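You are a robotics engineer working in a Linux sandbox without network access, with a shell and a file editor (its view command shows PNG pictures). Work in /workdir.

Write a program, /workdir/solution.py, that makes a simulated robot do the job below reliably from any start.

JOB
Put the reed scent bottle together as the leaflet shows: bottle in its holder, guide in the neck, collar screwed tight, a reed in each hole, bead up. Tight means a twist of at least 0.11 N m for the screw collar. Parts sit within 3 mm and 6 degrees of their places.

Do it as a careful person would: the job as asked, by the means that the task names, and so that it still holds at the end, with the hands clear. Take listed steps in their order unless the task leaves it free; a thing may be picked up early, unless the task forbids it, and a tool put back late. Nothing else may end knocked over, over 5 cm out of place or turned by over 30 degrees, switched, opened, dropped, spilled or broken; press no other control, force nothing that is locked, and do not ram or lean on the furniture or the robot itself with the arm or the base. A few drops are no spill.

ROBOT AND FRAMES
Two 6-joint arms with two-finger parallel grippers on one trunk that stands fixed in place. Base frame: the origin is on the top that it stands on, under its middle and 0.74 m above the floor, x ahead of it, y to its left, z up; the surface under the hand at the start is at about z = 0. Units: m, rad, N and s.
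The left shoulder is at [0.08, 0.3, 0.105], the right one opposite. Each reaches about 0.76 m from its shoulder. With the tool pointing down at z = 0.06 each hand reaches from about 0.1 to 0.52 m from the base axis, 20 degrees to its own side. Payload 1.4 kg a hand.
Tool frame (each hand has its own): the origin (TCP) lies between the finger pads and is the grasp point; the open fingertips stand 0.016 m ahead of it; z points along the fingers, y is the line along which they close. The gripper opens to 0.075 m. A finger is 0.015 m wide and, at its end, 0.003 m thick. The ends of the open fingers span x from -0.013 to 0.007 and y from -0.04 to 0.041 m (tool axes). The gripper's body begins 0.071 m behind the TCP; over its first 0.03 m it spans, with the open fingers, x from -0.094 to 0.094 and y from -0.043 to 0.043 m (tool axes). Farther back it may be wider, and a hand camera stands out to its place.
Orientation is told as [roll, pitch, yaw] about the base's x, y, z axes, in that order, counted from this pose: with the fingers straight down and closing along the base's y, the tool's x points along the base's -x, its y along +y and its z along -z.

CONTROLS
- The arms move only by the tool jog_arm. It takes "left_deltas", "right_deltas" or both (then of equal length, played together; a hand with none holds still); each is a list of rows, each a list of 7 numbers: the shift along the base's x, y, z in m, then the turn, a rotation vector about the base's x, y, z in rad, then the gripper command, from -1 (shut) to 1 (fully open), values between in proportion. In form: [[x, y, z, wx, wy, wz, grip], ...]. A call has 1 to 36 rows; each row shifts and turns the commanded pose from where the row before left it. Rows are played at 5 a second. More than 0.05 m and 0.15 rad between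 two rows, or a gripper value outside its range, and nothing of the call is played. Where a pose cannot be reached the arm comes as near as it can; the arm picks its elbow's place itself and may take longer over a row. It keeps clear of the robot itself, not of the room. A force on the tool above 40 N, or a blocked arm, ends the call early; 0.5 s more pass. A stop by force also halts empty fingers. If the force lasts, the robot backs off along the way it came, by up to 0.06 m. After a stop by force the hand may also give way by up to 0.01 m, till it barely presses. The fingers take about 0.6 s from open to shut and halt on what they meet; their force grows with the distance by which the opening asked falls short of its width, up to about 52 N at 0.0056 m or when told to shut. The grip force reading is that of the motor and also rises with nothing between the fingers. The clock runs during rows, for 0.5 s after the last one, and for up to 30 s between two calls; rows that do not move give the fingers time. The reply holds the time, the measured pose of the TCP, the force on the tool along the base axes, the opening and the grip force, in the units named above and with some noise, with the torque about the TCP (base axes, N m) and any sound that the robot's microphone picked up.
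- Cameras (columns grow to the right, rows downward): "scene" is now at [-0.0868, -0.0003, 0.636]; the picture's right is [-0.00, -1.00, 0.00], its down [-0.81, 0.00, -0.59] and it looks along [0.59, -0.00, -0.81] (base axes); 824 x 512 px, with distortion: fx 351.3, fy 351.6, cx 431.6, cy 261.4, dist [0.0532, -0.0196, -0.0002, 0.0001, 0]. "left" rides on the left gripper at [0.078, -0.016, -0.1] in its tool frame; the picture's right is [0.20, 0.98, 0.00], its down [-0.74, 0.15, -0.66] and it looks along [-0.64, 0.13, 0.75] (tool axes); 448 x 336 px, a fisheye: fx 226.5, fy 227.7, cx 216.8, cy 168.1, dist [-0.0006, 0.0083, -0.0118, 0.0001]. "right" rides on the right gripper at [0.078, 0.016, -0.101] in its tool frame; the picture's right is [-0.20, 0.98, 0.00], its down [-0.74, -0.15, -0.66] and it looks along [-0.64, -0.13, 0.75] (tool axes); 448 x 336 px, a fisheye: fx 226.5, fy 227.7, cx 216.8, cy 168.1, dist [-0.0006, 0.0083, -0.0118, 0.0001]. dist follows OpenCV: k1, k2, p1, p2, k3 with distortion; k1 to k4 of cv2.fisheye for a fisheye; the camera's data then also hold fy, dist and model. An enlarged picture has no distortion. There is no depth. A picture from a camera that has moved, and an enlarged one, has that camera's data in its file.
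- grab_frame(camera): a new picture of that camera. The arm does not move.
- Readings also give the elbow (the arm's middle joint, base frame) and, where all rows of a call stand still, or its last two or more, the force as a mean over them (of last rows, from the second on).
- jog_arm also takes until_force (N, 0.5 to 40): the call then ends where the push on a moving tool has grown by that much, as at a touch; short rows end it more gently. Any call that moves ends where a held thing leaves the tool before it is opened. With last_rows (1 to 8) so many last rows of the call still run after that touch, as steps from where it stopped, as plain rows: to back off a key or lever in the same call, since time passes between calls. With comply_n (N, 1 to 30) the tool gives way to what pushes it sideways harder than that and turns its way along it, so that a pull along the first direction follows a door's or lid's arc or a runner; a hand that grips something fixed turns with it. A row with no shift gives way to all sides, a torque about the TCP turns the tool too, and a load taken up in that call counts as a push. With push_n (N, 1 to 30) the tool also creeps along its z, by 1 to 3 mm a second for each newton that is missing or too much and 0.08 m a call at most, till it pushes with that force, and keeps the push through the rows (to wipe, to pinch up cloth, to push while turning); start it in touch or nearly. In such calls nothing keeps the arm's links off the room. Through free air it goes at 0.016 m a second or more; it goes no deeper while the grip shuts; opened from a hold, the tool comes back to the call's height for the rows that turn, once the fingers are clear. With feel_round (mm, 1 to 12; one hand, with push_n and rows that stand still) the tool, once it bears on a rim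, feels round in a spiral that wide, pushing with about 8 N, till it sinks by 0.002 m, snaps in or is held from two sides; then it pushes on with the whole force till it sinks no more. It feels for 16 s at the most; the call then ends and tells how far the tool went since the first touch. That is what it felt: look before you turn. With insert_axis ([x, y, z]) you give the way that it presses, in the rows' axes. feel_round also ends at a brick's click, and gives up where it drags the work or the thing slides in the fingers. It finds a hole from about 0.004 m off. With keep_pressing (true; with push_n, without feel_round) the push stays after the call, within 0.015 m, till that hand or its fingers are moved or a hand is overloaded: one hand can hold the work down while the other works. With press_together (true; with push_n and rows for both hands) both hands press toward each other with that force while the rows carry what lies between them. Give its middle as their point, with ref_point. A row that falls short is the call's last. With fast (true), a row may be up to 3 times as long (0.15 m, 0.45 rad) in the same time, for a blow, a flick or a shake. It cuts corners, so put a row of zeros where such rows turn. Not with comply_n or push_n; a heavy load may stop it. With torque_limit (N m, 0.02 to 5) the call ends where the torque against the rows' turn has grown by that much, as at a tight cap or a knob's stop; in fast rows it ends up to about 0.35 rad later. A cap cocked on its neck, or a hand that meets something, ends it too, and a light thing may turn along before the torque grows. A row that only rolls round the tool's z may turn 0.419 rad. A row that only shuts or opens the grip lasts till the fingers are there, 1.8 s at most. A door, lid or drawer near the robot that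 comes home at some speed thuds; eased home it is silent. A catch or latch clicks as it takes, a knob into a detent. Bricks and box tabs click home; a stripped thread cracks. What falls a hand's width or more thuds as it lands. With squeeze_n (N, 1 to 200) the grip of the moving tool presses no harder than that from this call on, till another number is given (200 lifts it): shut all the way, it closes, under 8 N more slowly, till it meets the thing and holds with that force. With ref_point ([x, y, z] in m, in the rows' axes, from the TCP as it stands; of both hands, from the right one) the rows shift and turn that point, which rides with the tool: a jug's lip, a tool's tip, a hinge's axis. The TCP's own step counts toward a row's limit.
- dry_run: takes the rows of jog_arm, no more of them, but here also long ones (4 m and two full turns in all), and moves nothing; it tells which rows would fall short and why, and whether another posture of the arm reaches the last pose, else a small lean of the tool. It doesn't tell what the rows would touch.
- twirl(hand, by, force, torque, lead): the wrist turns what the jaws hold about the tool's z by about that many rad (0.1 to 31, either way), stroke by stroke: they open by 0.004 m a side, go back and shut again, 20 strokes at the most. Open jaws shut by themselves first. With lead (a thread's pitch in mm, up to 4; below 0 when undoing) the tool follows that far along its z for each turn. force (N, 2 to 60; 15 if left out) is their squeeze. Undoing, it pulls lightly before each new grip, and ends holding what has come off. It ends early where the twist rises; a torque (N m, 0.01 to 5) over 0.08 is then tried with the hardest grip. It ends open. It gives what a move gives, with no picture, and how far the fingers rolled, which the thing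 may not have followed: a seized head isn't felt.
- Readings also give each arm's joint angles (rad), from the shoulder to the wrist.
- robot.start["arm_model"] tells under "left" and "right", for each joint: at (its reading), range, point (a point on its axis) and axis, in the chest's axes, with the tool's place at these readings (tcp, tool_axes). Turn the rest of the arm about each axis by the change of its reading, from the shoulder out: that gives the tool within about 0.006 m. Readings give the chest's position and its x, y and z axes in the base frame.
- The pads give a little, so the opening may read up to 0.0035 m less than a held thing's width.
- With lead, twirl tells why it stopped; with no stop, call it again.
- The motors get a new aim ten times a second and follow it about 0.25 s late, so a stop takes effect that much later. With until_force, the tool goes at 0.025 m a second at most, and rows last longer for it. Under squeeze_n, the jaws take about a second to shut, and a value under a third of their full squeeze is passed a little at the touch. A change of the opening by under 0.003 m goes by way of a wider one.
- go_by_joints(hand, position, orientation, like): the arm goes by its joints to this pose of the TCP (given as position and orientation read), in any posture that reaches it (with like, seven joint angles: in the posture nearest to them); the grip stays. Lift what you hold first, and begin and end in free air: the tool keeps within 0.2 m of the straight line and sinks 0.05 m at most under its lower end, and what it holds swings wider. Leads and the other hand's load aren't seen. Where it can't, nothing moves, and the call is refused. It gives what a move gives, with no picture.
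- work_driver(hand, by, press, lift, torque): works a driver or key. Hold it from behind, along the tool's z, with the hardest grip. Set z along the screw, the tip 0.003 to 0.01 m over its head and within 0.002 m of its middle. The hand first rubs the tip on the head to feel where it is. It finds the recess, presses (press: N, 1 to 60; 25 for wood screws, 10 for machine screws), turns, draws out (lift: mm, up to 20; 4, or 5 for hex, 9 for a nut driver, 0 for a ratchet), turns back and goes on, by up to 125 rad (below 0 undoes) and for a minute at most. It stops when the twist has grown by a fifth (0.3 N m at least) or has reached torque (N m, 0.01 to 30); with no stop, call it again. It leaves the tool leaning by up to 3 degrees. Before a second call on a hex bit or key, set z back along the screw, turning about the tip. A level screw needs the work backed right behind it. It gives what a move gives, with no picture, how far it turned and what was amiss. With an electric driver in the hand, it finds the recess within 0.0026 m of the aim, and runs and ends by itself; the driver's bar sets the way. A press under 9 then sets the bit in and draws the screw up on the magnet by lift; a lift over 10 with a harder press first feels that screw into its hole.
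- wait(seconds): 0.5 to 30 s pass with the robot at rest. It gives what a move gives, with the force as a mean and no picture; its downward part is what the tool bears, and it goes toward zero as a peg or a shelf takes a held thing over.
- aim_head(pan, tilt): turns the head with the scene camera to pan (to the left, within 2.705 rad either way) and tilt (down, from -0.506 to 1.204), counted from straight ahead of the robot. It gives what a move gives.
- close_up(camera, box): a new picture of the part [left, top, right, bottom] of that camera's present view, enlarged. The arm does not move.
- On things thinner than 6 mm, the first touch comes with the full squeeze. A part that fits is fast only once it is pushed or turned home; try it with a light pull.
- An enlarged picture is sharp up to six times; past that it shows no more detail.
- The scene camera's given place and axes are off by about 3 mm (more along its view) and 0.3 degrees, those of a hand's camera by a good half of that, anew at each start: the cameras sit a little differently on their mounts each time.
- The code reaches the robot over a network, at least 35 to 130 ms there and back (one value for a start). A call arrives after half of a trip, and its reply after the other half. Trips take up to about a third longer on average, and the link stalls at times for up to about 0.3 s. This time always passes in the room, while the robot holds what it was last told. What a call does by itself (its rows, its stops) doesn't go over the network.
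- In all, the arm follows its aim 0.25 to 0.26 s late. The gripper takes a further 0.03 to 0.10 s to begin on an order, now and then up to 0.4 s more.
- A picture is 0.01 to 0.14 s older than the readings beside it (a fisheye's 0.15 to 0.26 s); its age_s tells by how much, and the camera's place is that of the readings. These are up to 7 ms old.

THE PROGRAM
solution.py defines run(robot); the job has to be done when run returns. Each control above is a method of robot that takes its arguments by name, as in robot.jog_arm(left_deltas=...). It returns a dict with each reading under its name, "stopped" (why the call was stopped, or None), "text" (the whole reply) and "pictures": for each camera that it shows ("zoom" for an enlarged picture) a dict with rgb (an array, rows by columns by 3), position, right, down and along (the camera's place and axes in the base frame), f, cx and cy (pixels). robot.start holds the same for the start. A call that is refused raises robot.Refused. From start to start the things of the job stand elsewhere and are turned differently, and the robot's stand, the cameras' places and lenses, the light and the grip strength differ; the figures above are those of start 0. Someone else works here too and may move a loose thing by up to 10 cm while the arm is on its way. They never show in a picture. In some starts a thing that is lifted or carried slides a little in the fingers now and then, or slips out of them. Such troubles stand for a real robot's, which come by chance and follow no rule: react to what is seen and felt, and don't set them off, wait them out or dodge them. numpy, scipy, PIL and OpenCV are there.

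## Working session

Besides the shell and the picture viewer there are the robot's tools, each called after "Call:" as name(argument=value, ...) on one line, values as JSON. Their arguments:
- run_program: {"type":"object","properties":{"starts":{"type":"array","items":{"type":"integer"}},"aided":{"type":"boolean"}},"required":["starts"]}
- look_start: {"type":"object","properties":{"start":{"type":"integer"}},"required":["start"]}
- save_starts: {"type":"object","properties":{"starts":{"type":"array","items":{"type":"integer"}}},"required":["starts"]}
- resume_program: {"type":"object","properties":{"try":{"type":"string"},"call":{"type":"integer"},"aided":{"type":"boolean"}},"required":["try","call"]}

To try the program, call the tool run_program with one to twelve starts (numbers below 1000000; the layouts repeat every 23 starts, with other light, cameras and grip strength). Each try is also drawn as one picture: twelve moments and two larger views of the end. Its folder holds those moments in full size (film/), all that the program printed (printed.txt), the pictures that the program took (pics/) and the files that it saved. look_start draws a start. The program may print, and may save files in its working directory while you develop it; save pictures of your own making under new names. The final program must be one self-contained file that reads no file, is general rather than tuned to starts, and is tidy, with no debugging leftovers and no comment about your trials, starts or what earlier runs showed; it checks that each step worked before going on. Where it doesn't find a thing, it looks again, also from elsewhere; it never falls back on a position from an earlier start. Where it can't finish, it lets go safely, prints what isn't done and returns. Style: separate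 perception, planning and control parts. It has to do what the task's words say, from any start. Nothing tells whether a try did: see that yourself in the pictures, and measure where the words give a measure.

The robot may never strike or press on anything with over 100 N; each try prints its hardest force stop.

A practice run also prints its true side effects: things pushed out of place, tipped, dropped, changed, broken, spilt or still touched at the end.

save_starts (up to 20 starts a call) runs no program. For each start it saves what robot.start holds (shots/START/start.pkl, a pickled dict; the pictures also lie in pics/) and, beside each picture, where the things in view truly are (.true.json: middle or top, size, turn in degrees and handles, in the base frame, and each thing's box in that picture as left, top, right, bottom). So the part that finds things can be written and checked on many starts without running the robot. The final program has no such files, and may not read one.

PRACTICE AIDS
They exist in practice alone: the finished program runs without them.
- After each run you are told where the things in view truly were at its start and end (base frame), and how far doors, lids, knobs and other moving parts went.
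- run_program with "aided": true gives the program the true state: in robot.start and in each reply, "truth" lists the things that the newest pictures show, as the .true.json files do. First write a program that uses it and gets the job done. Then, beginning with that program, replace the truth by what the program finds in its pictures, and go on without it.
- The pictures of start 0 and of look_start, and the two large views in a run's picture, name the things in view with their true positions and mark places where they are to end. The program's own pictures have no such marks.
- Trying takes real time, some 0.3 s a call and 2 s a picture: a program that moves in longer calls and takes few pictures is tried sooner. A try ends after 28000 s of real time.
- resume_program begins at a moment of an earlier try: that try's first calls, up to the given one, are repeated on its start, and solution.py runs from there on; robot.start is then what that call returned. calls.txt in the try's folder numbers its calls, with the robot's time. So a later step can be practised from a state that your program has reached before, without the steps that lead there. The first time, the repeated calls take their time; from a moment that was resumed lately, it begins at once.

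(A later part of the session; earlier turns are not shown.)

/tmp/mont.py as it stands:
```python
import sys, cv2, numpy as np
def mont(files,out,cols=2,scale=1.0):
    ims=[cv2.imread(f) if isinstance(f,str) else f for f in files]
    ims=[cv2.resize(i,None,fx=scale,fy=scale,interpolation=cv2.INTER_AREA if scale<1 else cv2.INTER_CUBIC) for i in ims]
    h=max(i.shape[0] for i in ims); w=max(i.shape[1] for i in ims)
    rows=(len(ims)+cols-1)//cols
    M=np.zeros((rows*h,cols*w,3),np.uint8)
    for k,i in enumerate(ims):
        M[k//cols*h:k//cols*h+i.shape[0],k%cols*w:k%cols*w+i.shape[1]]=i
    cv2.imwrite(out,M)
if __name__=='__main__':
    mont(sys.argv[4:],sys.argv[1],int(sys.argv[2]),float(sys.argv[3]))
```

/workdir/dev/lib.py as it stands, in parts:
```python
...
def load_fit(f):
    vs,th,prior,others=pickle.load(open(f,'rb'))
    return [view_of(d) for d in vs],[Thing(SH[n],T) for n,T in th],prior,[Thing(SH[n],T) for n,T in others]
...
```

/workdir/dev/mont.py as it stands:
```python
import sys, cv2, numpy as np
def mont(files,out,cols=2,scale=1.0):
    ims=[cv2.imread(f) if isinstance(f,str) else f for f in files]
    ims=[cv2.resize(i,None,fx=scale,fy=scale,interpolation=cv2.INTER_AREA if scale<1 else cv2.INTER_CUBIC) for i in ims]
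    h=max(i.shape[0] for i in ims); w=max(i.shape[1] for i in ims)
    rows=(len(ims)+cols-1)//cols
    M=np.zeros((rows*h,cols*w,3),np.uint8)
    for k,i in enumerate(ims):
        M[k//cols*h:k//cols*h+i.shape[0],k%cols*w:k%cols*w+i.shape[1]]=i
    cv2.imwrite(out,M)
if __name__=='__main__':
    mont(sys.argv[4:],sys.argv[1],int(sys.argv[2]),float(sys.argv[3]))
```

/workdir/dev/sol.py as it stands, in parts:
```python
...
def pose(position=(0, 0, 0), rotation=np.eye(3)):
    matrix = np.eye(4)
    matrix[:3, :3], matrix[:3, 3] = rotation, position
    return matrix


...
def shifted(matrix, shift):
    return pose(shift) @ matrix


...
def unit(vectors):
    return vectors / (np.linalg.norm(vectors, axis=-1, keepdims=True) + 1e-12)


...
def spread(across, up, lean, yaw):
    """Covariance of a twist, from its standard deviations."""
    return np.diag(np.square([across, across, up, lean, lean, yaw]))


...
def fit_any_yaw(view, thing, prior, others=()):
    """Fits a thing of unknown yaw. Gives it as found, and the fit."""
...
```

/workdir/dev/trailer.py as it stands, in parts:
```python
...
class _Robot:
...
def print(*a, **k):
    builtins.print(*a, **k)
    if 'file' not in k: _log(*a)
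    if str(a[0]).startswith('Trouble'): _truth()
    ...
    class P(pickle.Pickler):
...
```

Call:
run_program(starts=[104,105,106,107,108,109,110,111,112,113,114,118], aided=true)

```text
start 104: the program ran to its end; ended at 678 s after 330 calls; force stops 0; side effects: none; picture: runs/027_start104/film.png
truly, at the start (base frame, m): diffuser bottle middle [0.11, -0.122, 0.044], turned 168.0 degrees; reed guide middle [0.169, 0.027, 0.011], turned 147.0 degrees; diffuser reed middle [0.273, -0.363, 0.089], turned -121.0 degrees; diffuser reed middle [0.256, -0.392, 0.089], turned -121.0 degrees; diffuser reed middle [0.238, -0.421, 0.089], turned -121.0 degrees; diffuser reed middle [0.221, -0.45, 0.089], turned -121.0 degrees; diffuser reed middle [0.203, -0.479, 0.089], turned -121.0 degrees; screw collar middle [0.342, -0.017, 0.01], turned -175.0 degrees; reed rack middle [0.24, -0.421, 0.022], turned -121.0 degrees
truly, at the end (base frame, m): diffuser bottle middle [0.3, -0.18, 0.056], turned 88.0 degrees; reed guide middle [0.3, -0.18, 0.102], turned 102.0 degrees; diffuser reed middle [0.302, -0.19, 0.099], turned -78.0 degrees; diffuser reed middle [0.311, -0.181, 0.099], turned -71.0 degrees; diffuser reed middle [0.291, -0.186, 0.099], turned -60.0 degrees; diffuser reed middle [0.304, -0.17, 0.099], turned -52.0 degrees; diffuser reed middle [0.293, -0.174, 0.099], turned -29.0 degrees; screw collar middle [0.3, -0.18, 0.098], turned 165.0 degrees; reed rack middle [0.24, -0.421, 0.022], turned -121.0 degrees; bottle holder middle [0.3, -0.18, 0.016], turned -90.0 degrees
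Done: the reed scent bottle is put together.

start 105: the program ran to its end; ended at 678 s after 326 calls; force stops 0; side effects: none; picture: runs/027_start105/film.png
truly, at the start (base frame, m): diffuser bottle middle [0.146, 0.19, 0.044], turned -171.0 degrees; reed guide middle [0.183, -0.057, 0.011], turned 63.0 degrees; diffuser reed middle [0.314, -0.154, 0.089], turned -69.0 degrees; diffuser reed middle [0.326, -0.186, 0.089], turned -69.0 degrees; diffuser reed middle [0.338, -0.218, 0.089], turned -69.0 degrees; diffuser reed middle [0.35, -0.25, 0.089], turned -69.0 degrees; diffuser reed middle [0.361, -0.282, 0.089], turned -69.0 degrees; screw collar middle [0.105, -0.063, 0.01], turned -78.0 degrees; reed rack middle [0.339, -0.217, 0.022], turned -69.0 degrees; bottle holder middle [0.3, -0.03, 0.016], turned -90.0 degrees; leaflet middle [0.527, 0.0, 0.133], turned -86.0 degrees
truly, at the end (base frame, m): diffuser bottle middle [0.3, -0.03, 0.056], turned 89.0 degrees; reed guide middle [0.3, -0.029, 0.102], turned 55.0 degrees; diffuser reed middle [0.291, -0.026, 0.099], turned -52.0 degrees; diffuser reed middle [0.294, -0.038, 0.099], turned -44.0 degrees; diffuser reed middle [0.306, -0.038, 0.099], turned -37.0 degrees; diffuser reed middle [0.3, -0.02, 0.099], turned -30.0 degrees; diffuser reed middle [0.31, -0.026, 0.099], turned -25.0 degrees; screw collar middle [0.3, -0.03, 0.098], turned -50.0 degrees; reed rack middle [0.338, -0.218, 0.022], turned -69.0 degrees
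Done: the reed scent bottle is put together.

start 106: the program ran to its end; ended at 253 s after 113 calls; force stops 0; side effects: none; picture: runs/027_start106/film.png
truly, at the start (base frame, m): diffuser bottle middle [0.126, -0.086, 0.044], turned -180.0 degrees; reed guide middle [0.411, -0.175, 0.011], turned 114.0 degrees; diffuser reed middle [0.279, -0.292, 0.089], turned -83.0 degrees; diffuser reed middle [0.285, -0.325, 0.089], turned -91.0 degrees; diffuser reed middle [0.288, -0.36, 0.089], turned -83.0 degrees; diffuser reed middle [0.293, -0.393, 0.089], turned -83.0 degrees; diffuser reed middle [0.297, -0.427, 0.089], turned -83.0 degrees; screw collar middle [0.111, 0.016, 0.01], turned 152.0 degrees; reed rack middle [0.29, -0.359, 0.022], turned -83.0 degrees; leaflet middle [0.561, -0.081, 0.133], turned -90.0 degrees; bottle holder middle [0.3, -0.13, 0.016], turned -90.0 degrees
truly, at the end (base frame, m): diffuser bottle middle [0.069, -0.077, 0.044], turned -174.0 degrees; reed guide middle [0.411, -0.175, 0.011], turned 114.0 degrees; diffuser reed middle [0.279, -0.292, 0.089], turned -83.0 degrees; diffuser reed middle [0.285, -0.325, 0.089], turned -91.0 degrees; diffuser reed middle [0.288, -0.36, 0.089], turned -83.0 degrees; diffuser reed middle [0.293, -0.393, 0.089], turned -83.0 degrees; diffuser reed middle [0.297, -0.427, 0.089], turned -83.0 degrees; screw collar middle [0.111, 0.016, 0.01], turned 152.0 degrees; reed rack middle [0.29, -0.359, 0.022], turned -83.0 degrees
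Trouble: the right camera does not show the bottle where it was.
Trouble: the arm cannot reach that high.
Trouble: the arm cannot reach that high.
Trouble: the arm cannot reach that high.
Trouble: the arm cannot reach that high.
Giving up: 5 tries in a row went wrong.
Not done: the bottle is not in place; the guide is not in place; the collar is not in place; the collar is not tight; the guide holds only 0 of the 5 reeds.

start 107: the program ran to its end; ended at 704 s after 321 calls; force stops 0; side effects: none; picture: runs/027_start107/film.png
truly, at the start (base frame, m): diffuser bottle middle [0.316, -0.04, 0.044], turned -113.0 degrees; reed guide middle [0.395, 0.074, 0.011], turned -131.0 degrees; diffuser reed middle [0.388, -0.306, 0.089], turned -126.0 degrees; diffuser reed middle [0.368, -0.333, 0.089], turned -126.0 degrees; diffuser reed middle [0.348, -0.361, 0.089], turned -126.0 degrees; diffuser reed middle [0.328, -0.388, 0.089], turned -126.0 degrees; diffuser reed middle [0.308, -0.415, 0.089], turned -126.0 degrees; screw collar middle [0.112, -0.05, 0.01], turned -124.0 degrees; reed rack middle [0.35, -0.361, 0.022], turned -126.0 degrees; leaflet middle [0.603, -0.104, 0.133], turned -91.0 degrees
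truly, at the end (base frame, m): diffuser bottle middle [0.35, -0.18, 0.056], turned 179.0 degrees; reed guide middle [0.351, -0.18, 0.102], turned -154.0 degrees; diffuser reed middle [0.36, -0.175, 0.098], turned -106.0 degrees; diffuser reed middle [0.349, -0.169, 0.099], turned -145.0 degrees; diffuser reed middle [0.358, -0.187, 0.099], turned -149.0 degrees; diffuser reed middle [0.341, -0.178, 0.099], turned -85.0 degrees; diffuser reed middle [0.345, -0.189, 0.099], turned -80.0 degrees; screw collar middle [0.35, -0.18, 0.098], turned -180.0 degrees; reed rack middle [0.35, -0.361, 0.022], turned -127.0 degrees; bottle holder middle [0.35, -0.18, 0.016], turned -90.0 degrees
Done: the reed scent bottle is put together.

start 108: the program ran to its end; ended at 715 s after 373 calls; force stops 0; side effects: none; picture: runs/027_start108/film.png
truly, at the start (base frame, m): diffuser bottle middle [0.371, 0.391, 0.044], turned -129.0 degrees; reed guide middle [0.224, 0.052, 0.011], turned -53.0 degrees; diffuser reed middle [0.232, -0.048, 0.089], turned -61.0 degrees; diffuser reed middle [0.249, -0.077, 0.089], turned -61.0 degrees; diffuser reed middle [0.265, -0.107, 0.089], turned -61.0 degrees; diffuser reed middle [0.282, -0.137, 0.089], turned -61.0 degrees; diffuser reed middle [0.299, -0.166, 0.089], turned -61.0 degrees; screw collar middle [0.211, 0.393, 0.01], turned 25.0 degrees; bottle holder middle [0.35, 0.12, 0.016], turned -90.0 degrees; leaflet middle [0.593, 0.199, 0.133], turned -77.0 degrees; reed rack middle [0.266, -0.106, 0.022], turned -61.0 degrees
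truly, at the end (base frame, m): diffuser bottle middle [0.35, 0.12, 0.056], turned 179.0 degrees; reed guide middle [0.351, 0.12, 0.102], turned -34.0 degrees; diffuser reed middle [0.342, 0.126, 0.099], turned -59.0 degrees; diffuser reed middle [0.342, 0.113, 0.098], turned -109.0 degrees; diffuser reed middle [0.353, 0.13, 0.099], turned -50.0 degrees; diffuser reed middle [0.354, 0.11, 0.099], turned -44.0 degrees; diffuser reed middle [0.361, 0.12, 0.099], turned -36.0 degrees; screw collar middle [0.35, 0.12, 0.098], turned -56.0 degrees
Done: the reed scent bottle is put together.

start 109: the program ran to its end; ended at 627 s after 319 calls; force stops 0; side effects: none; picture: runs/027_start109/film.png
truly, at the start (base frame, m): diffuser bottle middle [0.184, -0.005, 0.044], turned 44.0 degrees; reed guide middle [0.235, -0.082, 0.011], turned 30.0 degrees; diffuser reed middle [0.27, -0.194, 0.089], turned -54.0 degrees; diffuser reed middle [0.29, -0.219, 0.089], turned -55.0 degrees; diffuser reed middle [0.31, -0.25, 0.089], turned -55.0 degrees; diffuser reed middle [0.329, -0.277, 0.089], turned -54.0 degrees; diffuser reed middle [0.349, -0.305, 0.089], turned -54.0 degrees; screw collar middle [0.291, 0.202, 0.01], turned -48.0 degrees; reed rack middle [0.311, -0.248, 0.022], turned -54.0 degrees; bottle holder middle [0.35, -0.08, 0.016], turned -90.0 degrees; leaflet middle [0.586, -0.147, 0.133], turned -97.0 degrees
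truly, at the end (base frame, m): diffuser bottle middle [0.35, -0.08, 0.056], turned -1.0 degrees; reed guide middle [0.35, -0.08, 0.102], turned 24.0 degrees; diffuser reed middle [0.341, -0.084, 0.099], turned -40.0 degrees; diffuser reed middle [0.343, -0.072, 0.098], turned -37.0 degrees; diffuser reed middle [0.351, -0.09, 0.099], turned -31.0 degrees; diffuser reed middle [0.36, -0.082, 0.098], turned 22.0 degrees; diffuser reed middle [0.355, -0.071, 0.098], turned -16.0 degrees; screw collar middle [0.35, -0.08, 0.098], turned -80.0 degrees; reed rack middle [0.311, -0.248, 0.022], turned -54.0 degrees
Done: the reed scent bottle is put together.

start 110: the program ran to its end; ended at 697 s after 335 calls; force stops 0; side effects: none; picture: runs/027_start110/film.png
truly, at the start (base frame, m): diffuser bottle middle [0.337, 0.256, 0.044], turned 59.0 degrees; reed guide middle [0.21, 0.118, 0.011], turned 66.0 degrees; diffuser reed middle [0.292, -0.026, 0.089], turned -116.0 degrees; diffuser reed middle [0.278, -0.057, 0.089], turned -116.0 degrees; diffuser reed middle [0.263, -0.087, 0.089], turned -116.0 degrees; diffuser reed middle [0.248, -0.118, 0.089], turned -116.0 degrees; diffuser reed middle [0.233, -0.148, 0.089], turned -116.0 degrees; screw collar middle [0.363, 0.398, 0.01], turned -48.0 degrees; bottle holder middle [0.35, 0.12, 0.016], turned -90.0 degrees; reed rack middle [0.264, -0.087, 0.022], turned -116.0 degrees; leaflet middle [0.573, 0.034, 0.133], turned -102.0 degrees
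truly, at the end (base frame, m): diffuser bottle middle [0.35, 0.12, 0.056], turned -1.0 degrees; reed guide middle [0.35, 0.12, 0.102], turned 78.0 degrees; diffuser reed middle [0.341, 0.119, 0.099], turned -110.0 degrees; diffuser reed middle [0.346, 0.13, 0.099], turned -123.0 degrees; diffuser reed middle [0.348, 0.11, 0.099], turned -120.0 degrees; diffuser reed middle [0.358, 0.127, 0.098], turned -100.0 degrees; diffuser reed middle [0.36, 0.116, 0.099], turned -112.0 degrees; screw collar middle [0.35, 0.12, 0.098], turned -99.0 degrees
Done: the reed scent bottle is put together.

start 111: the program ran to its end; ended at 698 s after 341 calls; force stops 0; side effects: none; picture: runs/027_start111/film.png
truly, at the start (base frame, m): diffuser bottle middle [0.221, 0.086, 0.044], turned -118.0 degrees; reed guide middle [0.187, 0.192, 0.011], turned 21.0 degrees; diffuser reed middle [0.214, -0.245, 0.027], turned -89.0 degrees; diffuser reed middle [0.214, -0.279, 0.027], turned -92.0 degrees; diffuser reed middle [0.213, -0.313, 0.027], turned 95.0 degrees; diffuser reed middle [0.213, -0.347, 0.027], turned -92.0 degrees; diffuser reed middle [0.212, -0.38, 0.027], turned -89.0 degrees; screw collar middle [0.121, 0.013, 0.01], turned -39.0 degrees; leaflet middle [0.484, -0.117, 0.133], turned -80.0 degrees; reed rack middle [0.146, -0.312, 0.03], turned -91.0 degrees; bottle holder middle [0.25, -0.08, 0.016], turned -90.0 degrees
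truly, at the end (base frame, m): diffuser bottle middle [0.25, -0.08, 0.056], turned -91.0 degrees; reed guide middle [0.25, -0.08, 0.102], turned -15.0 degrees; diffuser reed middle [0.244, -0.089, 0.099], turned -63.0 degrees; diffuser reed middle [0.239, -0.078, 0.099], turned -24.0 degrees; diffuser reed middle [0.26, -0.077, 0.099], turned 70.0 degrees; diffuser reed middle [0.249, -0.07, 0.099], turned -23.0 degrees; diffuser reed middle [0.256, -0.089, 0.098], turned -64.0 degrees; screw collar middle [0.25, -0.08, 0.098], turned -70.0 degrees; reed rack middle [0.146, -0.312, 0.03], turned -91.0 degrees
Done: the reed scent bottle is put together.

start 112: the program ran to its end; ended at 661 s after 323 calls; force stops 0; side effects: none; picture: runs/027_start112/film.png
truly, at the start (base frame, m): diffuser bottle middle [0.417, -0.134, 0.044], turned 128.0 degrees; reed guide middle [0.185, -0.32, 0.011], turned -98.0 degrees; diffuser reed middle [0.348, -0.246, 0.089], turned -82.0 degrees; diffuser reed middle [0.353, -0.28, 0.089], turned -82.0 degrees; diffuser reed middle [0.357, -0.314, 0.089], turned -82.0 degrees; diffuser reed middle [0.362, -0.348, 0.089], turned -82.0 degrees; diffuser reed middle [0.367, -0.381, 0.089], turned -82.0 degrees; screw collar middle [0.195, -0.027, 0.01], turned 169.0 degrees; reed rack middle [0.359, -0.313, 0.022], turned -82.0 degrees; bottle holder middle [0.3, -0.13, 0.016], turned -90.0 degrees; leaflet middle [0.575, -0.057, 0.133], turned -90.0 degrees
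truly, at the end (base frame, m): diffuser bottle middle [0.3, -0.13, 0.056], turned 88.0 degrees; reed guide middle [0.3, -0.129, 0.102], turned -2.0 degrees; diffuser reed middle [0.308, -0.136, 0.099], turned -58.0 degrees; diffuser reed middle [0.297, -0.14, 0.099], turned -41.0 degrees; diffuser reed middle [0.308, -0.123, 0.099], turned -44.0 degrees; diffuser reed middle [0.29, -0.129, 0.099], turned 20.0 degrees; diffuser reed middle [0.297, -0.119, 0.098], turned -33.0 degrees; screw collar middle [0.3, -0.13, 0.098], turned 139.0 degrees; reed rack middle [0.359, -0.313, 0.022], turned -82.0 degrees
Done: the reed scent bottle is put together.

start 113: the program ran to its end; ended at 669 s after 318 calls; force stops 0; side effects: none; picture: runs/027_start113/film.png
truly, at the start (base frame, m): diffuser bottle middle [0.177, 0.071, 0.044], turned -157.0 degrees; reed guide middle [0.091, -0.056, 0.011], turned 156.0 degrees; diffuser reed middle [0.37, -0.273, 0.089], turned -120.0 degrees; diffuser reed middle [0.353, -0.303, 0.089], turned -120.0 degrees; diffuser reed middle [0.336, -0.332, 0.089], turned -120.0 degrees; diffuser reed middle [0.319, -0.362, 0.089], turned -120.0 degrees; diffuser reed middle [0.303, -0.391, 0.089], turned -120.0 degrees; screw collar middle [0.3, 0.138, 0.01], turned -36.0 degrees; reed rack middle [0.338, -0.333, 0.022], turned -120.0 degrees; leaflet middle [0.542, -0.129, 0.133], turned -89.0 degrees; bottle holder middle [0.25, -0.13, 0.016], turned -90.0 degrees
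truly, at the end (base frame, m): diffuser bottle middle [0.25, -0.13, 0.056], turned 89.0 degrees; reed guide middle [0.25, -0.13, 0.102], turned 114.0 degrees; diffuser reed middle [0.26, -0.129, 0.099], turned -83.0 degrees; diffuser reed middle [0.252, -0.12, 0.099], turned -119.0 degrees; diffuser reed middle [0.254, -0.14, 0.099], turned -114.0 degrees; diffuser reed middle [0.241, -0.125, 0.099], turned -64.0 degrees; diffuser reed middle [0.242, -0.137, 0.099], turned -58.0 degrees; screw collar middle [0.25, -0.13, 0.098], turned -57.0 degrees; reed rack middle [0.338, -0.333, 0.022], turned -119.0 degrees
Done: the reed scent bottle is put together.

start 114: the program ran to its end; ended at 725 s after 340 calls; force stops 0; side effects: none; picture: runs/027_start114/film.png
truly, at the start (base frame, m): diffuser bottle middle [0.205, 0.079, 0.044], turned -61.0 degrees; reed guide middle [0.276, 0.353, 0.011], turned 68.0 degrees; diffuser reed middle [0.326, 0.017, 0.089], turned -88.0 degrees; diffuser reed middle [0.327, -0.017, 0.089], turned -88.0 degrees; diffuser reed middle [0.328, -0.051, 0.089], turned -88.0 degrees; diffuser reed middle [0.329, -0.085, 0.089], turned -88.0 degrees; diffuser reed middle [0.33, -0.119, 0.089], turned -88.0 degrees; screw collar middle [0.383, 0.236, 0.01], turned -156.0 degrees; bottle holder middle [0.35, 0.12, 0.016], turned -90.0 degrees; reed rack middle [0.33, -0.05, 0.022], turned -88.0 degrees; leaflet middle [0.585, 0.042, 0.133], turned -87.0 degrees
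truly, at the end (base frame, m): diffuser bottle middle [0.35, 0.12, 0.056], turned -2.0 degrees; reed guide middle [0.351, 0.12, 0.102], turned -22.0 degrees; diffuser reed middle [0.341, 0.124, 0.098], turned -108.0 degrees; diffuser reed middle [0.351, 0.131, 0.099], turned -112.0 degrees; diffuser reed middle [0.344, 0.113, 0.099], turned -99.0 degrees; diffuser reed middle [0.356, 0.112, 0.099], turned -124.0 degrees; diffuser reed middle [0.361, 0.123, 0.099], turned -130.0 degrees; screw collar middle [0.35, 0.12, 0.098], turned -179.0 degrees
Trouble: the left camera does not show the guide where it was.
Done: the reed scent bottle is put together.
Not sure: one reed was not seen to go all the way down.

start 118: the program ran to its end; ended at 82 s after 44 calls; force stops 0; side effects: none; picture: runs/027_start118/film.png
truly, at the start (base frame, m): diffuser bottle middle [0.126, -0.015, 0.044], turned 75.0 degrees; reed guide middle [0.081, -0.085, 0.011], turned -20.0 degrees; diffuser reed middle [0.168, -0.278, 0.089], turned -50.0 degrees; diffuser reed middle [0.183, -0.308, 0.089], turned -60.0 degrees; diffuser reed middle [0.201, -0.336, 0.089], turned -60.0 degrees; diffuser reed middle [0.217, -0.366, 0.089], turned -60.0 degrees; diffuser reed middle [0.235, -0.396, 0.089], turned -60.0 degrees; screw collar middle [0.196, 0.129, 0.01], turned 146.0 degrees; reed rack middle [0.2, -0.335, 0.022], turned -60.0 degrees; bottle holder middle [0.25, -0.13, 0.016], turned -90.0 degrees; leaflet middle [0.452, -0.06, 0.133], turned -82.0 degrees
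truly, at the end (base frame, m): diffuser bottle middle [0.126, -0.015, 0.044], turned 75.0 degrees; reed guide middle [0.081, -0.085, 0.011], turned -20.0 degrees; diffuser reed middle [0.168, -0.278, 0.089], turned -50.0 degrees; diffuser reed middle [0.217, -0.366, 0.089], turned -60.0 degrees; diffuser reed middle [0.235, -0.396, 0.089], turned -60.0 degrees; screw collar middle [0.196, 0.129, 0.01], turned 146.0 degrees; leaflet middle [0.452, -0.06, 0.133], turned -82.0 degrees; bottle holder middle [0.25, -0.13, 0.016], turned -90.0 degrees
                                                                ~^^^^^^^^^^^^^^^
  File "solution.py", line 2113, in park
    self.travel(hand, hand.parked)
    ~~~~~~~~~~~^^^^^^^^^^^^^^^^^^^
  File "solution.py", line 2101, in travel
    way = self.planner.way(hand, joints)
  File "solution.py", line 1625, in way
    return space.path(hand.joints, joints)[1:]
           ~~~~~~~~~~^^^^^^^^^^^^^^^^^^^^^
  File "solution.py", line 1506, in path
    way = self._search(start, goal, *demands)
  File "solution.py", line 1481, in _search
    if is_open(start, goal):
       ~~~~~~~^^^^^^^^^^^^^
  File "solution.py", line 1478, in is_open
    way = np.linspace(first, second, 3 + int(np.abs(second - first).max() / 0.035))
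                                         ~~~^^^^^^^^^^^^^^^^^^^^^^^^^^^^^^^^^^^^^^
ValueError: cannot convert float NaN to integer

During handling of the above exception, another exception occurred:

Traceback (most recent call last):
  File "solution.py", line 2635, in run
    try: MAIN(robot)
         ~~~~^^^^^^^
  File "solution.py", line 2523, in MAIN
    def MAIN(robot): _run(robot)
                     ~~~~^^^^^^^
  File "solution.py", line 2518, in run
    job.clear_hands()
    ~~~~~~~~~~~~~~~^^
  File "solution.py", line 2497, in clear_hands
    self.withdraw(hand, keep_reed=False)
    ~~~~~~~~~~~~~^^^^^^^^^^^^^^^^^^^^^^^
  File "solution.py", line 2461, in withdraw
    self.park(hand)
    ~~~~~~~~~^^^^^^
  File "solution.py", line 2591, in g
    _log(name, *[getattr(getattr(x, 'shape', None), 'name', getattr(x, 'side', '')) for x in a]); return f(self, *a, **k)
                                                                                                         ~^^^^^^^^^^^^^^^
  File "solution.py", line 2113, in park
    self.travel(hand, hand.parked)
    ~~~~~~~~~~~^^^^^^^^^^^^^^^^^^^
  File "solution.py", line 2101, in travel
    way = self.planner.way(hand, joints)
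  File "solution.py", line 1625, in way
    return space.path(hand.joints, joints)[1:]
           ~~~~~~~~~~^^^^^^^^^^^^^^^^^^^^^
  File "solution.py", line 1506, in path
    way = self._search(start, goal, *demands)
  File "solution.py", line 1481, in _search
    if is_open(start, goal):
       ~~~~~~~^^^^^^^^^^^^^
  File "solution.py", line 1478, in is_open
    way = np.linspace(first, second, 3 + int(np.abs(second - first).max() / 0.035))
                                         ~~~^^^^^^^^^^^^^^^^^^^^^^^^^^^^^^^^^^^^^^
ValueError: cannot convert float NaN to integer
```

```bash
cd /workdir; cut -c1-200 runs/027_start118/log.txt | tail -22; cut -c1-220 runs/027_start118/moves.txt | tail -12; head -40 runs/027_start118/printed.txt | cut -c1-150; echo; grep -v "  fit" runs/027_start106/log.txt | cut -c1-160 | grep -v find | head -50
```

```text
[32 67s] Trouble: the holder is not to be seen.
[32 67s]    truth bottle [0.126, -0.015, 0.044] 75.0 0; guide [0.081, -0.085, 0.011] -20.0 0; reed [0.168, -0.278, 0.089] -50.0 2; reed [0.183, -0.308, 0.089] -60.0 2; reed [0.201, -0.336, 0.089] -60.
[32 67s] CHECKPOINT rec1
[32 67s] recover
[32 67s] park left
[32 67s] park right
[34 67s]   fit 013_holder_fit_any_yaw q 0.34 n 38 [   0.7   -0.9   -0.1    0.3   -0.5 -127.4] sd [0.2 0.1 0.3 1.9 1.7 1.8]
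[34 67s]   fit 014_holder_fit_any_yaw q 0.32 n 36 [  0.3  -0.7  -0.1  -0.3   0.3 -19.6] sd [0.2 0.1 0.3 1.9 1.8 2.2]
[34 67s] find holder  [ 247.3 -122.9   15.6] q 0.34
[37 70s]   fit 015_holder_fit_any_yaw q 0.44 n 49 [  -0.1    0.    -0.1   -0.1    0.1 -130. ] sd [0.2 0.1 0.3 1.9 1.7 2.1]
[37 70s]   fit 016_holder_fit_any_yaw q 0.43 n 48 [-0.1  0.1 -0.1 -0.1  0.1  0.5] sd [0.2 0.1 0.3 1.9 1.7 2.1]
[37 70s] find holder  [ 247.8 -123.3   15.6] q 0.44
[41 78s]   fit 017_holder_fit_any_yaw q 0.45 n 50 [  -0.1    0.    -0.1   -0.1    0.4 -129.8] sd [0.2 0.1 0.3 1.9 1.9 2.3]
[41 78s]   fit 018_holder_fit_any_yaw q 0.46 n 51 [-0.1  0.  -0.1 -0.1  0.3  1.1] sd [0.2 0.1 0.3 1.9 1.9 2.3]
[41 78s] find holder  [ 248.3 -123.5   15.6] q 0.46
[42 78s]   fit 019_holder_fit_any_yaw q 0.25 n 30 [   0.2   -1.3   -0.     0.6   -0.2 -127.3] sd [0.4 0.2 0.3 1.8 2.  2.7]
[42 78s]   fit 020_holder_fit_any_yaw q 0.25 n 30 [ 0.2 -1.2 -0.   0.7 -0.2  3.6] sd [0.4 0.2 0.3 1.8 2.  2.7]
[42 78s] find holder  [673.8 324.9  16. ] q 0.25
[44 82s] park right
[44 82s] park left
[44 82s] park right
[44 82s] end; wall 223 s, of it in calls 158 s
1 left 0 17 want [   0.  -732.9   -8.1  -52.2   21.   -16.1] miss [ 2.5  1.4 -2.1 -6.9  7.1  3.1] bias [0. 0. 0. 0. 0. 0.] fr [ 6. 17. 16. 22. 21. 12.] F [-0.6, -0.7, 1.1]
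3 right 0 15 want [   0.  -379.5 -400.6  -16.1  -19.1   19.5] miss [  0.3   0.1 -15.   10.3   3.    3. ] bias [0. 0. 0. 0. 0. 0.] fr [ 6. 17. 16. 22. 21. 12.] F [-1.2, -0.9, -3.4]
7 left 0 11 want [813.9   2.   -3.5  -6.1   5.5   1.5] miss [  1.4 -14.1  11.    9.5  -0.9   1.1] bias [ 0.3 -7.   4.7  4.1 -0.3  0.2] fr [ 6.2 16.2 15.2 21.2 20.8 12.1] F [1.2, 0.4, 0.2]
8 right 0 11 want [-810.    -0.2  -14.9   10.4    2.1    2.1] miss [ 2.3  4.3 -2.7 -1.2 -8.  -0.9] bias [ 0.5  0.  -0.4 -0.2 -3.3 -0.4] fr [ 5.6 17.  16.3 21.8 20.2 11.7] F [-1.3, 1.1, -2.5]
15 right 0 19 want [1302.3  804.3 -932.7   -1.2   -8.    -0.9] miss [  3.   -5.5 -25.2  13.1   1.9  -5.5] bias [  1.1  -1.3 -10.4   5.7  -2.9  -0.4] fr [ 6.1 16.2 17.1 21.1 19.9 11.7] F [0.8, 0.0, -2.6]
22 right 0 19 want [-1297.   -805.5   904.8    13.1     1.9    -5.5] miss [ 3.3  0.6  9.9 -3.1 -7.2 -0.2] bias [ 1.7 -1.2 -6.5  4.9 -5.8 -0.3] fr [ 5.6 16.2 17.8 20.5 19.2 11.6] F [0.4, 0.4, -0.2]
26 left 0 19 want [-1298.6   785.9  -919.      9.5    -0.9     1.1] miss [  0.3  17.4 -15.9  -7.2 -15.7 -13.6] bias [ 0.4  1.4 -2.9  1.3 -0.3 -6. ] fr [ 6.2 17.  16.  20.5 20.8 11.4] F [0.8, -0.8, 3.3]
32 left 0 19 want [1300.3 -782.6  914.1   -7.2  -15.7  -13.6] miss [-3.7  2.6 -9.8  7.3 26.8 26.5] bias [-0.4  2.  -6.8  4.1  9.7  4. ] fr [ 5.6 16.6 15.2 19.7 20.  10.6] F [0.1, 0.5, 0.5]
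38 right 0 19 want [1303.3  800.6 -920.1   -3.1   -7.2   -0.2] miss [-1.1  nan  nan  nan  2.7 -5.1] bias [ 1.5  nan  nan  nan -5.1 -0.3] fr [ 5.4  nan  nan  nan 18.7 11.6] F [-2.2, -1.2, -0.2]
Trouble: the holder is not to be seen.
Traceback (most recent call last):
  File "solution.py", line 2514, in run
    job.assemble()
    ~~~~~~~~~~~~^^
  File "solution.py", line 2485, in assemble
    self.persist(self.first_survey)
    ~~~~~~~~~~~~^^^^^^^^^^^^^^^^^^^
  File "solution.py", line 2477, in persist
    self.recover()
    ~~~~~~~~~~~~^^
  File "solution.py", line 2625, in _recover2
    _recover(self)
    ~~~~~~~~^^^^^^
  File "solution.py", line 2591, in g
    _log(name, *[getattr(getattr(x, 'shape', None), 'name', getattr(x, 'side', '')) for x in a]); return f(self, *a, **k)
                                                                                                         ~^^^^^^^^^^^^^^^
  File "solution.py", line 2467, in recover
    self.follow_holder()
    ~~~~~~~~~~~~~~~~~~^^
  File "solution.py", line 2163, in follow_holder
    self.survey(HOLDER)
    ~~~~~~~~~~~^^^^^^^^
  File "solution.py", line 2154, in survey
    if not self.look_around(all_seen):
           ~~~~~~~~~~~~~~~~^^^^^^^^^^
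  File "solution.py", line 2142, in look_around
    self.park(hand)
    ~~~~~~~~~^^^^^^
  File "solution.py", line 2591, in g
    _log(name, *[getattr(getattr(x, 'shape', None), 'name', getattr(x, 'side', '')) for x in a]); return f(self, *a, **k)
                                                                                                         ~^^^^^^^^^^^^^^^
  File "solution.py", line 2113, in park
    self.travel(hand, hand.parked)
    ~~~~~~~~~~~^^^^^^^^^^^^^^^^^^^
  File "solution.py", line 2101, in travel
    way = self.planner.way(hand, joints)
  File "solution.py", line 1625, in way
    return space.path(hand.joints, joints)[1:]
           ~~~~~~~~~~^^^^^^^^^^^^^^^^^^^^^

[6 14s] park left
[7 21s] park right
[8 23s] first_survey
[21 23s] reeds 5 5
[24 23s] bottle right 0.0 1.5555010715887982 6.2857128046786155 None
[24 23s] calibrate right
[29 72s] pick right bottle  
[32 79s] Trouble: the right camera does not show the bottle where it was.
[32 79s]    truth bottle [0.069, -0.077, 0.044] -174.0 0; guide [0.411, -0.175, 0.011] 114.0 0; reed [0.279, -0.292, 0.089] -83.0 1; reed [0.285, -0.325, 0.089]
[32 79s] CHECKPOINT rec1
[32 79s] recover
[32 79s] park left
[33 82s] park right
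[47 88s] reeds 5 5
[50 88s] bottle left 0.8 3.2211253785742886 4.714436380385174 None
[50 88s] calibrate left
[55 133s] pick left bottle  
[56 134s] Trouble: the arm cannot reach that high.
[56 134s]    truth bottle [0.069, -0.077, 0.044] -174.0 0; guide [0.411, -0.175, 0.011] 114.0 0; reed [0.279, -0.292, 0.089] -83.0 1; reed [0.285, -0.325, 0.089
[56 134s] CHECKPOINT rec2
[56 134s] recover
[57 136s] park left
[58 143s] park right
[70 143s] reeds 5 5
[74 143s] bottle left 0.8 3.22093793078849 4.714354948616035 None
[74 143s] calibrate left
[74 143s] pick left bottle  
[75 180s] Trouble: the arm cannot reach that high.
[75 180s]    truth bottle [0.069, -0.077, 0.044] -174.0 0; guide [0.411, -0.175, 0.011] 114.0 0; reed [0.279, -0.292, 0.089] -83.0 1; reed [0.285, -0.325, 0.089
[75 180s] CHECKPOINT rec3
[75 180s] recover
[75 180s] park left
[75 180s] park right
[88 180s] reeds 5 5
[92 180s] bottle left 0.8 3.220305419652796 6.285197124864093 None
[92 180s] calibrate left
[92 180s] pick left bottle  
[93 219s] Trouble: the arm cannot reach that high.
[93 219s]    truth bottle [0.069, -0.077, 0.044] -174.0 0; guide [0.411, -0.175, 0.011] 114.0 0; reed [0.279, -0.292, 0.089] -83.0 1; reed [0.285, -0.325, 0.089
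[93 219s] recover
[93 219s] park left
[93 219s] park right
[107 219s] reeds 5 5
[111 219s] bottle left 0.8 3.2215475078149676 4.714415591195113 None
[111 219s] calibrate left
[111 219s] pick left bottle  
[112 253s] Trouble: the arm cannot reach that high.
[112 253s]    truth bottle [0.069, -0.077, 0.044] -174.0 0; guide [0.411, -0.175, 0.011] 114.0 0; reed [0.279, -0.292, 0.089] -83.0 1; reed [0.285, -0.325, 0.08
[112 253s] Giving up: 5 tries in a row went wrong.
[112 253s] park left
```

```bash
cd /workdir; grep -n -A5 "settle_reed" runs/027_start114/log.txt | cut -c1-170; grep -n -A1 Trouble runs/027_start114/log.txt | cut -c1-200
```

```text
263:[216 479s] settle_reed right  
264-[218 479s]   guide q 0.95 [ 0.3  0.3 -0.  -0.   0.1 66.5]
265-[218 479s]   guide q 0.92 [-0.3 -0.2 -0.1  0.1  0.   1.9]
266-[218 479s]   stem 140_stem_look_at_hole q 1.00 n 28 [ -0.1   0.5   0.  -15.   -4.2   0. ] sd [ 0.5  0.3  0.1 11.1 24.2  1. ] tip [ 0.3 -0.9  0. ]
267-[218 479s]   stem 141_stem_look_at_hole q 1.00 n 31 [ 0.1  0.  -0.  -5.8 17.4 -0. ] sd [ 0.3  0.2  0.1  8.3 10.6  1. ] tip [-1.6 -0.5  0. ]
268-[218 479s] take_reed
--
307:[248 539s] settle_reed right  
308-[250 539s]   guide q 0.98 [-0.5  0.1 -0.  -0.   0.1 27.3]
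309-[250 539s]   guide q 0.94 [-0.3 -0.6  0.   0.1  0.   0.5]
310-[250 539s]   stem 160_stem_look_at_hole q 1.00 n 29 [ -0.1   0.4   0.  -11.3  -2.9   0. ] sd [ 0.5  0.3  0.1 10.9 24.3  1. ] tip [ 0.2 -0.7  0. ]
311-[250 539s]   stem 161_stem_look_at_hole q 1.00 n 31 [ 0.3  0.1 -0.  -2.8 11.3 -0. ] sd [ 0.3  0.2  0.1  8.5 10.5  1. ] tip [-0.8 -0.2  0. ]
312-[250 539s] take_reed
--
347:[278 598s] settle_reed right  
348-[280 598s]   guide q 0.96 [  0.3  -0.2  -0.   -0.    0.1 -29. ]
349-[280 598s]   guide q 0.90 [-0.9 -1.1  0.1  0.1 -0.   5.6]
350-[280 598s]   stem 179_stem_look_at_hole q 0.35 n 11 [-0.1  0.3  0.  -7.1 -1.9  0. ] sd [ 0.5  0.3  0.1 21.9 24.8  1. ] tip [ 0.1 -0.4  0. ]
351-[280 598s]   stem 180_stem_look_at_hole q 1.00 n 31 [ 0.2  0.2  0.  -9.2 13.8  0. ] sd [ 0.3  0.4  0.1 21.4 15.8  1. ] tip [-1.1 -0.7  0. ]
352-[280 598s] take_reed
--
393:[308 657s] settle_reed right  
394-[310 657s]   guide q 0.92 [ -0.2   0.3  -0.   -0.    0.1 -66.2]
395-[310 657s]   guide q 0.87 [-0.8 -0.9  0.2  0.  -0.  11.2]
396-[310 657s]   stem 202_stem_look_at_hole q 1.00 n 30 [ -0.1   0.5   0.  -38.9 -11.9   0. ] sd [ 0.5  0.3  0.1 11.5 24.1  1. ] tip [ 1.  -3.2  0.1]
397-[310 657s]   stem 203_stem_look_at_hole q 0.42 n 13 [ -0.2  -0.1   0.    8.6 -25.2   0. ] sd [ 0.3  0.2  0.1  8.7 11.9  1. ] tip [2.2 0.8 0. ]
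398-[310 657s] take_reed
--
433:[333 706s] settle_reed right  
434-[335 706s]   guide q 0.93 [  0.4  -0.2   0.    0.    0.  -38.9]
435-[335 706s]   guide q 0.90 [-0.8 -0.8  0.2 -0.  -0.  -9.1]
436-[335 706s]   stem 221_stem_look_at_hole q 0.48 n 15 [ -0.2   0.6   0.  -36.1 -10.7   0. ] sd [ 0.5  0.3  0.1 15.  24.3  1. ] tip [ 0.8 -2.8  0.1]
437-[335 706s]   stem 222_stem_look_at_hole q 0.23 n 7 [-0.1 -0.1  0.   1.2 -1.7  0. ] sd [ 0.4  0.4  0.1 24.6 24.1  1. ] tip [0.1 0.  0. ]
438-[336 710s] park right
100:[69 153s] Trouble: the left camera does not show the guide where it was.
101-[69 153s]    truth bottle [0.35, 0.12, 0.056] 0.0 0; guide [0.202, 0.403, 0.011] 76.0 0; reed [0.326, 0.017, 0.089] -88.0 1; reed [0.327, -0.017, 0.089] -88.0 1; reed [0.328, -0.051, 0.089] -88.0 
```

```bash
cd /workdir/runs/027_start118; ls dbg | head -30; ls pics | grep png | head -12; python3 /workdir/dev/mont.py /tmp/m.png 2 1 pics/012_scene.png dbg/001_holder_fit_any_yaw_0.jpg dbg/002_holder_fit_any_yaw_0.jpg dbg/016_holder_fit_any_yaw_0.jpg; head -12 log.txt | cut -c1-160
```

```text
001_holder_fit_any_yaw.pkl
001_holder_fit_any_yaw_0.jpg
002_holder_fit_any_yaw.pkl
002_holder_fit_any_yaw_0.jpg
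003_holder_fit_any_yaw.pkl
003_holder_fit_any_yaw_0.jpg
004_holder_fit_any_yaw.pkl
004_holder_fit_any_yaw_0.jpg
005_holder_fit_any_yaw.pkl
005_holder_fit_any_yaw_0.jpg
006_holder_fit_any_yaw.pkl
006_holder_fit_any_yaw_0.jpg
007_holder_fit_any_yaw.pkl
007_holder_fit_any_yaw_0.jpg
008_holder_fit_any_yaw.pkl
008_holder_fit_any_yaw_0.jpg
009_holder_fit_any_yaw.pkl
009_holder_fit_any_yaw_0.jpg
010_holder_fit_any_yaw.pkl
010_holder_fit_any_yaw_0.jpg
011_holder_fit_any_yaw.pkl
011_holder_fit_any_yaw_0.jpg
012_holder_fit_any_yaw.pkl
012_holder_fit_any_yaw_0.jpg
013_holder_fit_any_yaw.pkl
013_holder_fit_any_yaw_0.jpg
014_holder_fit_any_yaw.pkl
014_holder_fit_any_yaw_0.jpg
015_holder_fit_any_yaw.pkl
015_holder_fit_any_yaw_0.jpg
000_left.png
000_right.png
000_scene.png
008_scene.png
012_scene.png
013_scene.png
014_zoom.png
016_scene.png
017_zoom.png
021_scene.png
022_zoom.png
023_zoom.png
[6 12s] park left
[7 19s] park right
[8 23s] first_survey
[11 23s]   fit 001_holder_fit_any_yaw q 0.41 n 45 [   0.3   -0.2   -0.     0.    -1.1 -128. ] sd [0.2 0.1 0.3 2.  1.7 2.3]
[11 23s]   fit 002_holder_fit_any_yaw q 0.35 n 39 [ 0.3 -0.9 -0.1  0.2 -1.1  2.9] sd [0.2 0.1 0.3 1.9 1.7 1.8]
[11 23s] find holder  [ 247.3 -122.1   15.8] q 0.41
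[14 30s]   fit 003_holder_fit_any_yaw q 0.46 n 52 [  -0.2   -0.1   -0.1    0.1    0.2 -139.1] sd [0.2 0.1 0.3 1.9 1.8 1.9]
[14 30s]   fit 004_holder_fit_any_yaw q 0.46 n 52 [-0.2 -0.1 -0.1  0.1  0.2 -8.4] sd [0.2 0.1 0.3 1.9 1.8 1.9]
[14 30s] find holder  [ 247.8 -123.3   15.5] q 0.46
[18 39s]   fit 005_holder_fit_any_yaw q 0.46 n 51 [  -0.1   -0.1   -0.1   -0.2    0.  -130.5] sd [0.2 0.1 0.3 1.9 1.8 2.1]
[18 39s]   fit 006_holder_fit_any_yaw q 0.47 n 53 [-0.1 -0.1 -0.1 -0.2  0.1 -0.4] sd [0.2 0.1 0.3 1.9 1.8 2. ]
[18 39s] find holder  [ 248.3 -123.6   15.6] q 0.47
```

View /tmp/m.png

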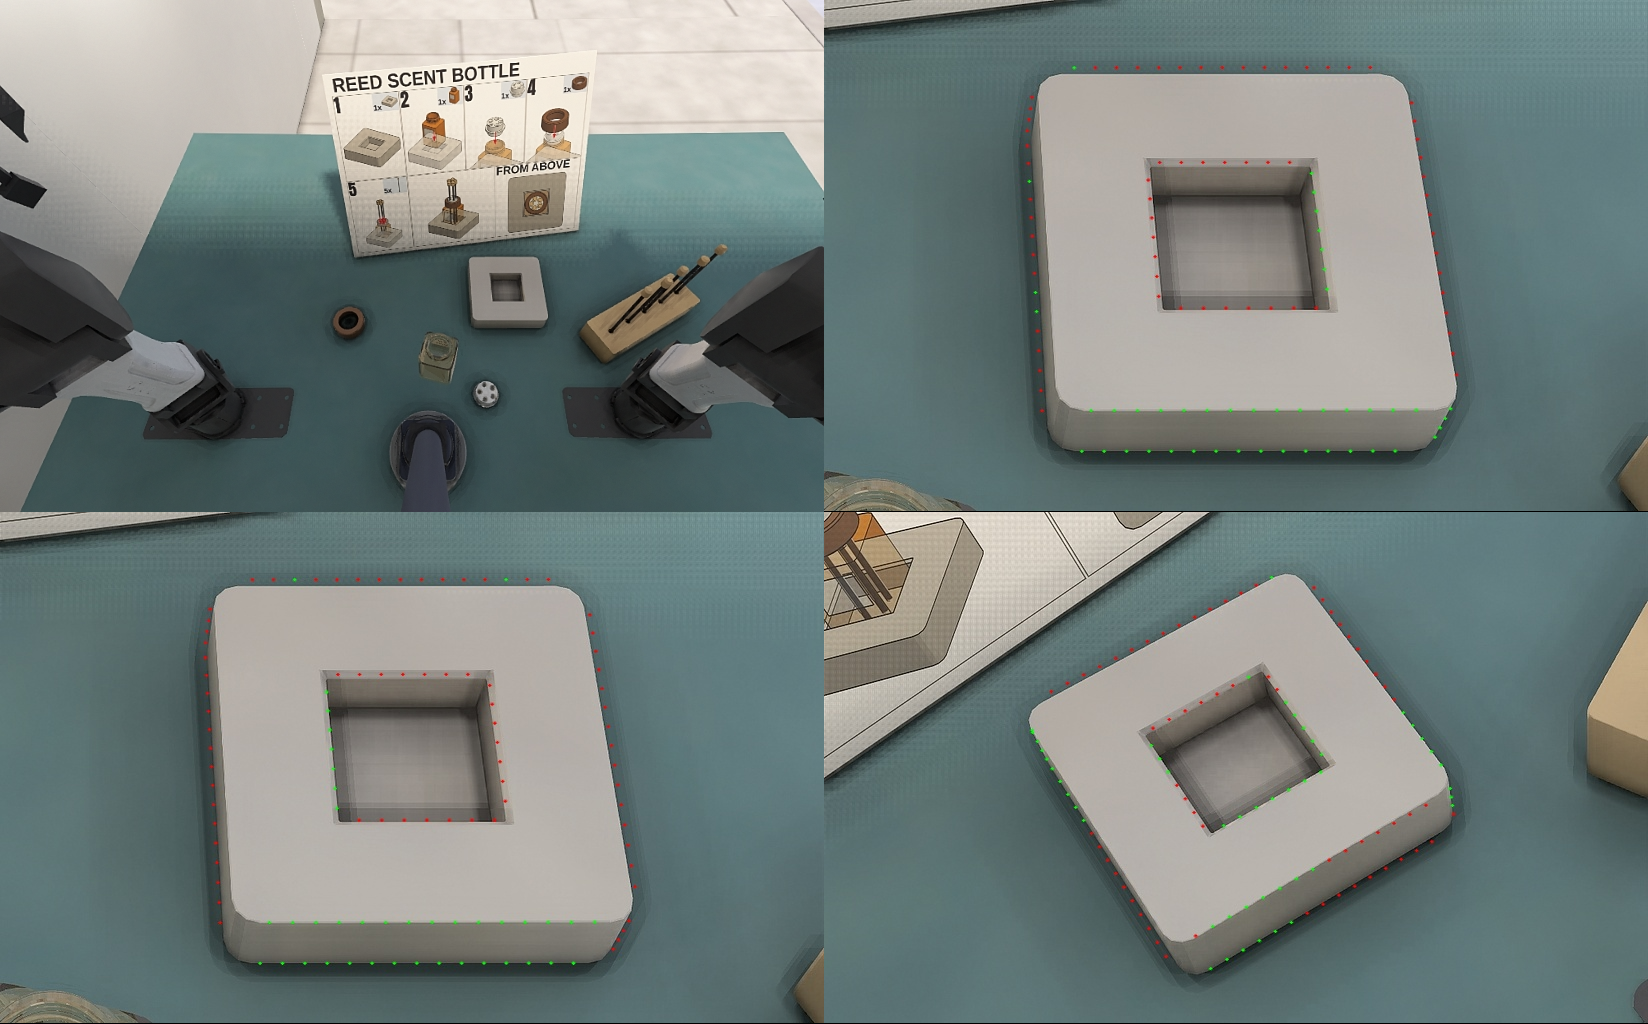

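```bash
cd /workdir/runs/027_start114; python3 /workdir/dev/mont.py /tmp/m.png 2 1.2 dbg/221_stem_look_at_hole_0.jpg dbg/222_stem_look_at_hole_0.jpg; cd /workdir/dev; python3 - <<'E'
from lib import *
for n in ('002','004'):
  vs,th,prior,others=load_fit(f'/workdir/runs/027_start118/dbg/{n}_holder_fit_any_yaw.pkl'); v=vs[0]; P=v.pose.copy()
  for e in (-.012,-.006,0,.01,.02,.03,.036):
    v.pose=shifted(P,-e*unit(th[0].middle-P[:3,3]))
    t,f=fit_any_yaw(v,th[0],spread(.005,.007,.002,.1)); print(n,e,'q %.2f'%f.quality,t.position*1000)
E
grep -h "holder_level_head" /workdir/runs/02[3467]_*/log.txt | awk '{print $0}' | sed 's/.*q \([0-9.]*\) n [0-9]* \[\([^]]*\)\].*/\1 \2/' | awk '{printf "%s:%s ", $1, $4}'
```

```text
002 -0.012 q 1.00 [ 257.63 -126.75  -21.16]
002 -0.006 q 1.00 [ 254.81 -125.73  -16.03]
002 0 q 1.00 [ 252.08 -124.74  -10.98]
002 0.01 q 1.00 [ 247.39 -123.04   -2.41]
002 0.02 q 1.00 [ 242.69 -121.34    6.16]
002 0.03 q 1.00 [ 238.   -119.64   14.73]
002 0.036 q 1.00 [ 235.18 -118.63   19.88]
004 -0.012 q 1.00 [ 258.89 -126.26  -20.05]
004 -0.006 q 1.00 [ 255.91 -125.52  -14.95]
004 0 q 1.00 [ 252.93 -124.79   -9.85]
004 0.01 q 1.00 [ 247.97 -123.57   -1.35]
004 0.02 q 1.00 [ 243.01 -122.35    7.15]
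004 0.03 q 1.00 [ 238.05 -121.13   15.65]
004 0.036 q 1.00 [ 235.07 -120.4    20.75]
1.00:2.7 1.00:-2. 1.00:-4.8 1.00:-0.3 1.00:-0.7 1.00:-0.8 1.00:1.1 1.00:0. 1.00:-5.4 1.00:1.4 1.00:1.6 1.00:6. 1.00:-1.8 1.00:-0.7 1.00:0.9 1.00:-0.3 1.00:-2.2 1.00:0.1 1.00:-0.6 1.00:2.2 1.00:-0.6 1.00:-1.8 1.00:3.6 1.00:4.6 1.00:-2.4 1.00:0. 1.00:7. 1.00:-0.6 1.00:-1.6 1.00:0. 0.98:-1.6 1.00:-1.3 1.00:1.2 1.00:-1.7 1.00:1.9 1.00:0.7 1.00:-1.3 1.00:-0.5 1.00:0.1 0.99:-1.2 1.00:0.9 1.00:1.8 1.00:0.2 
```

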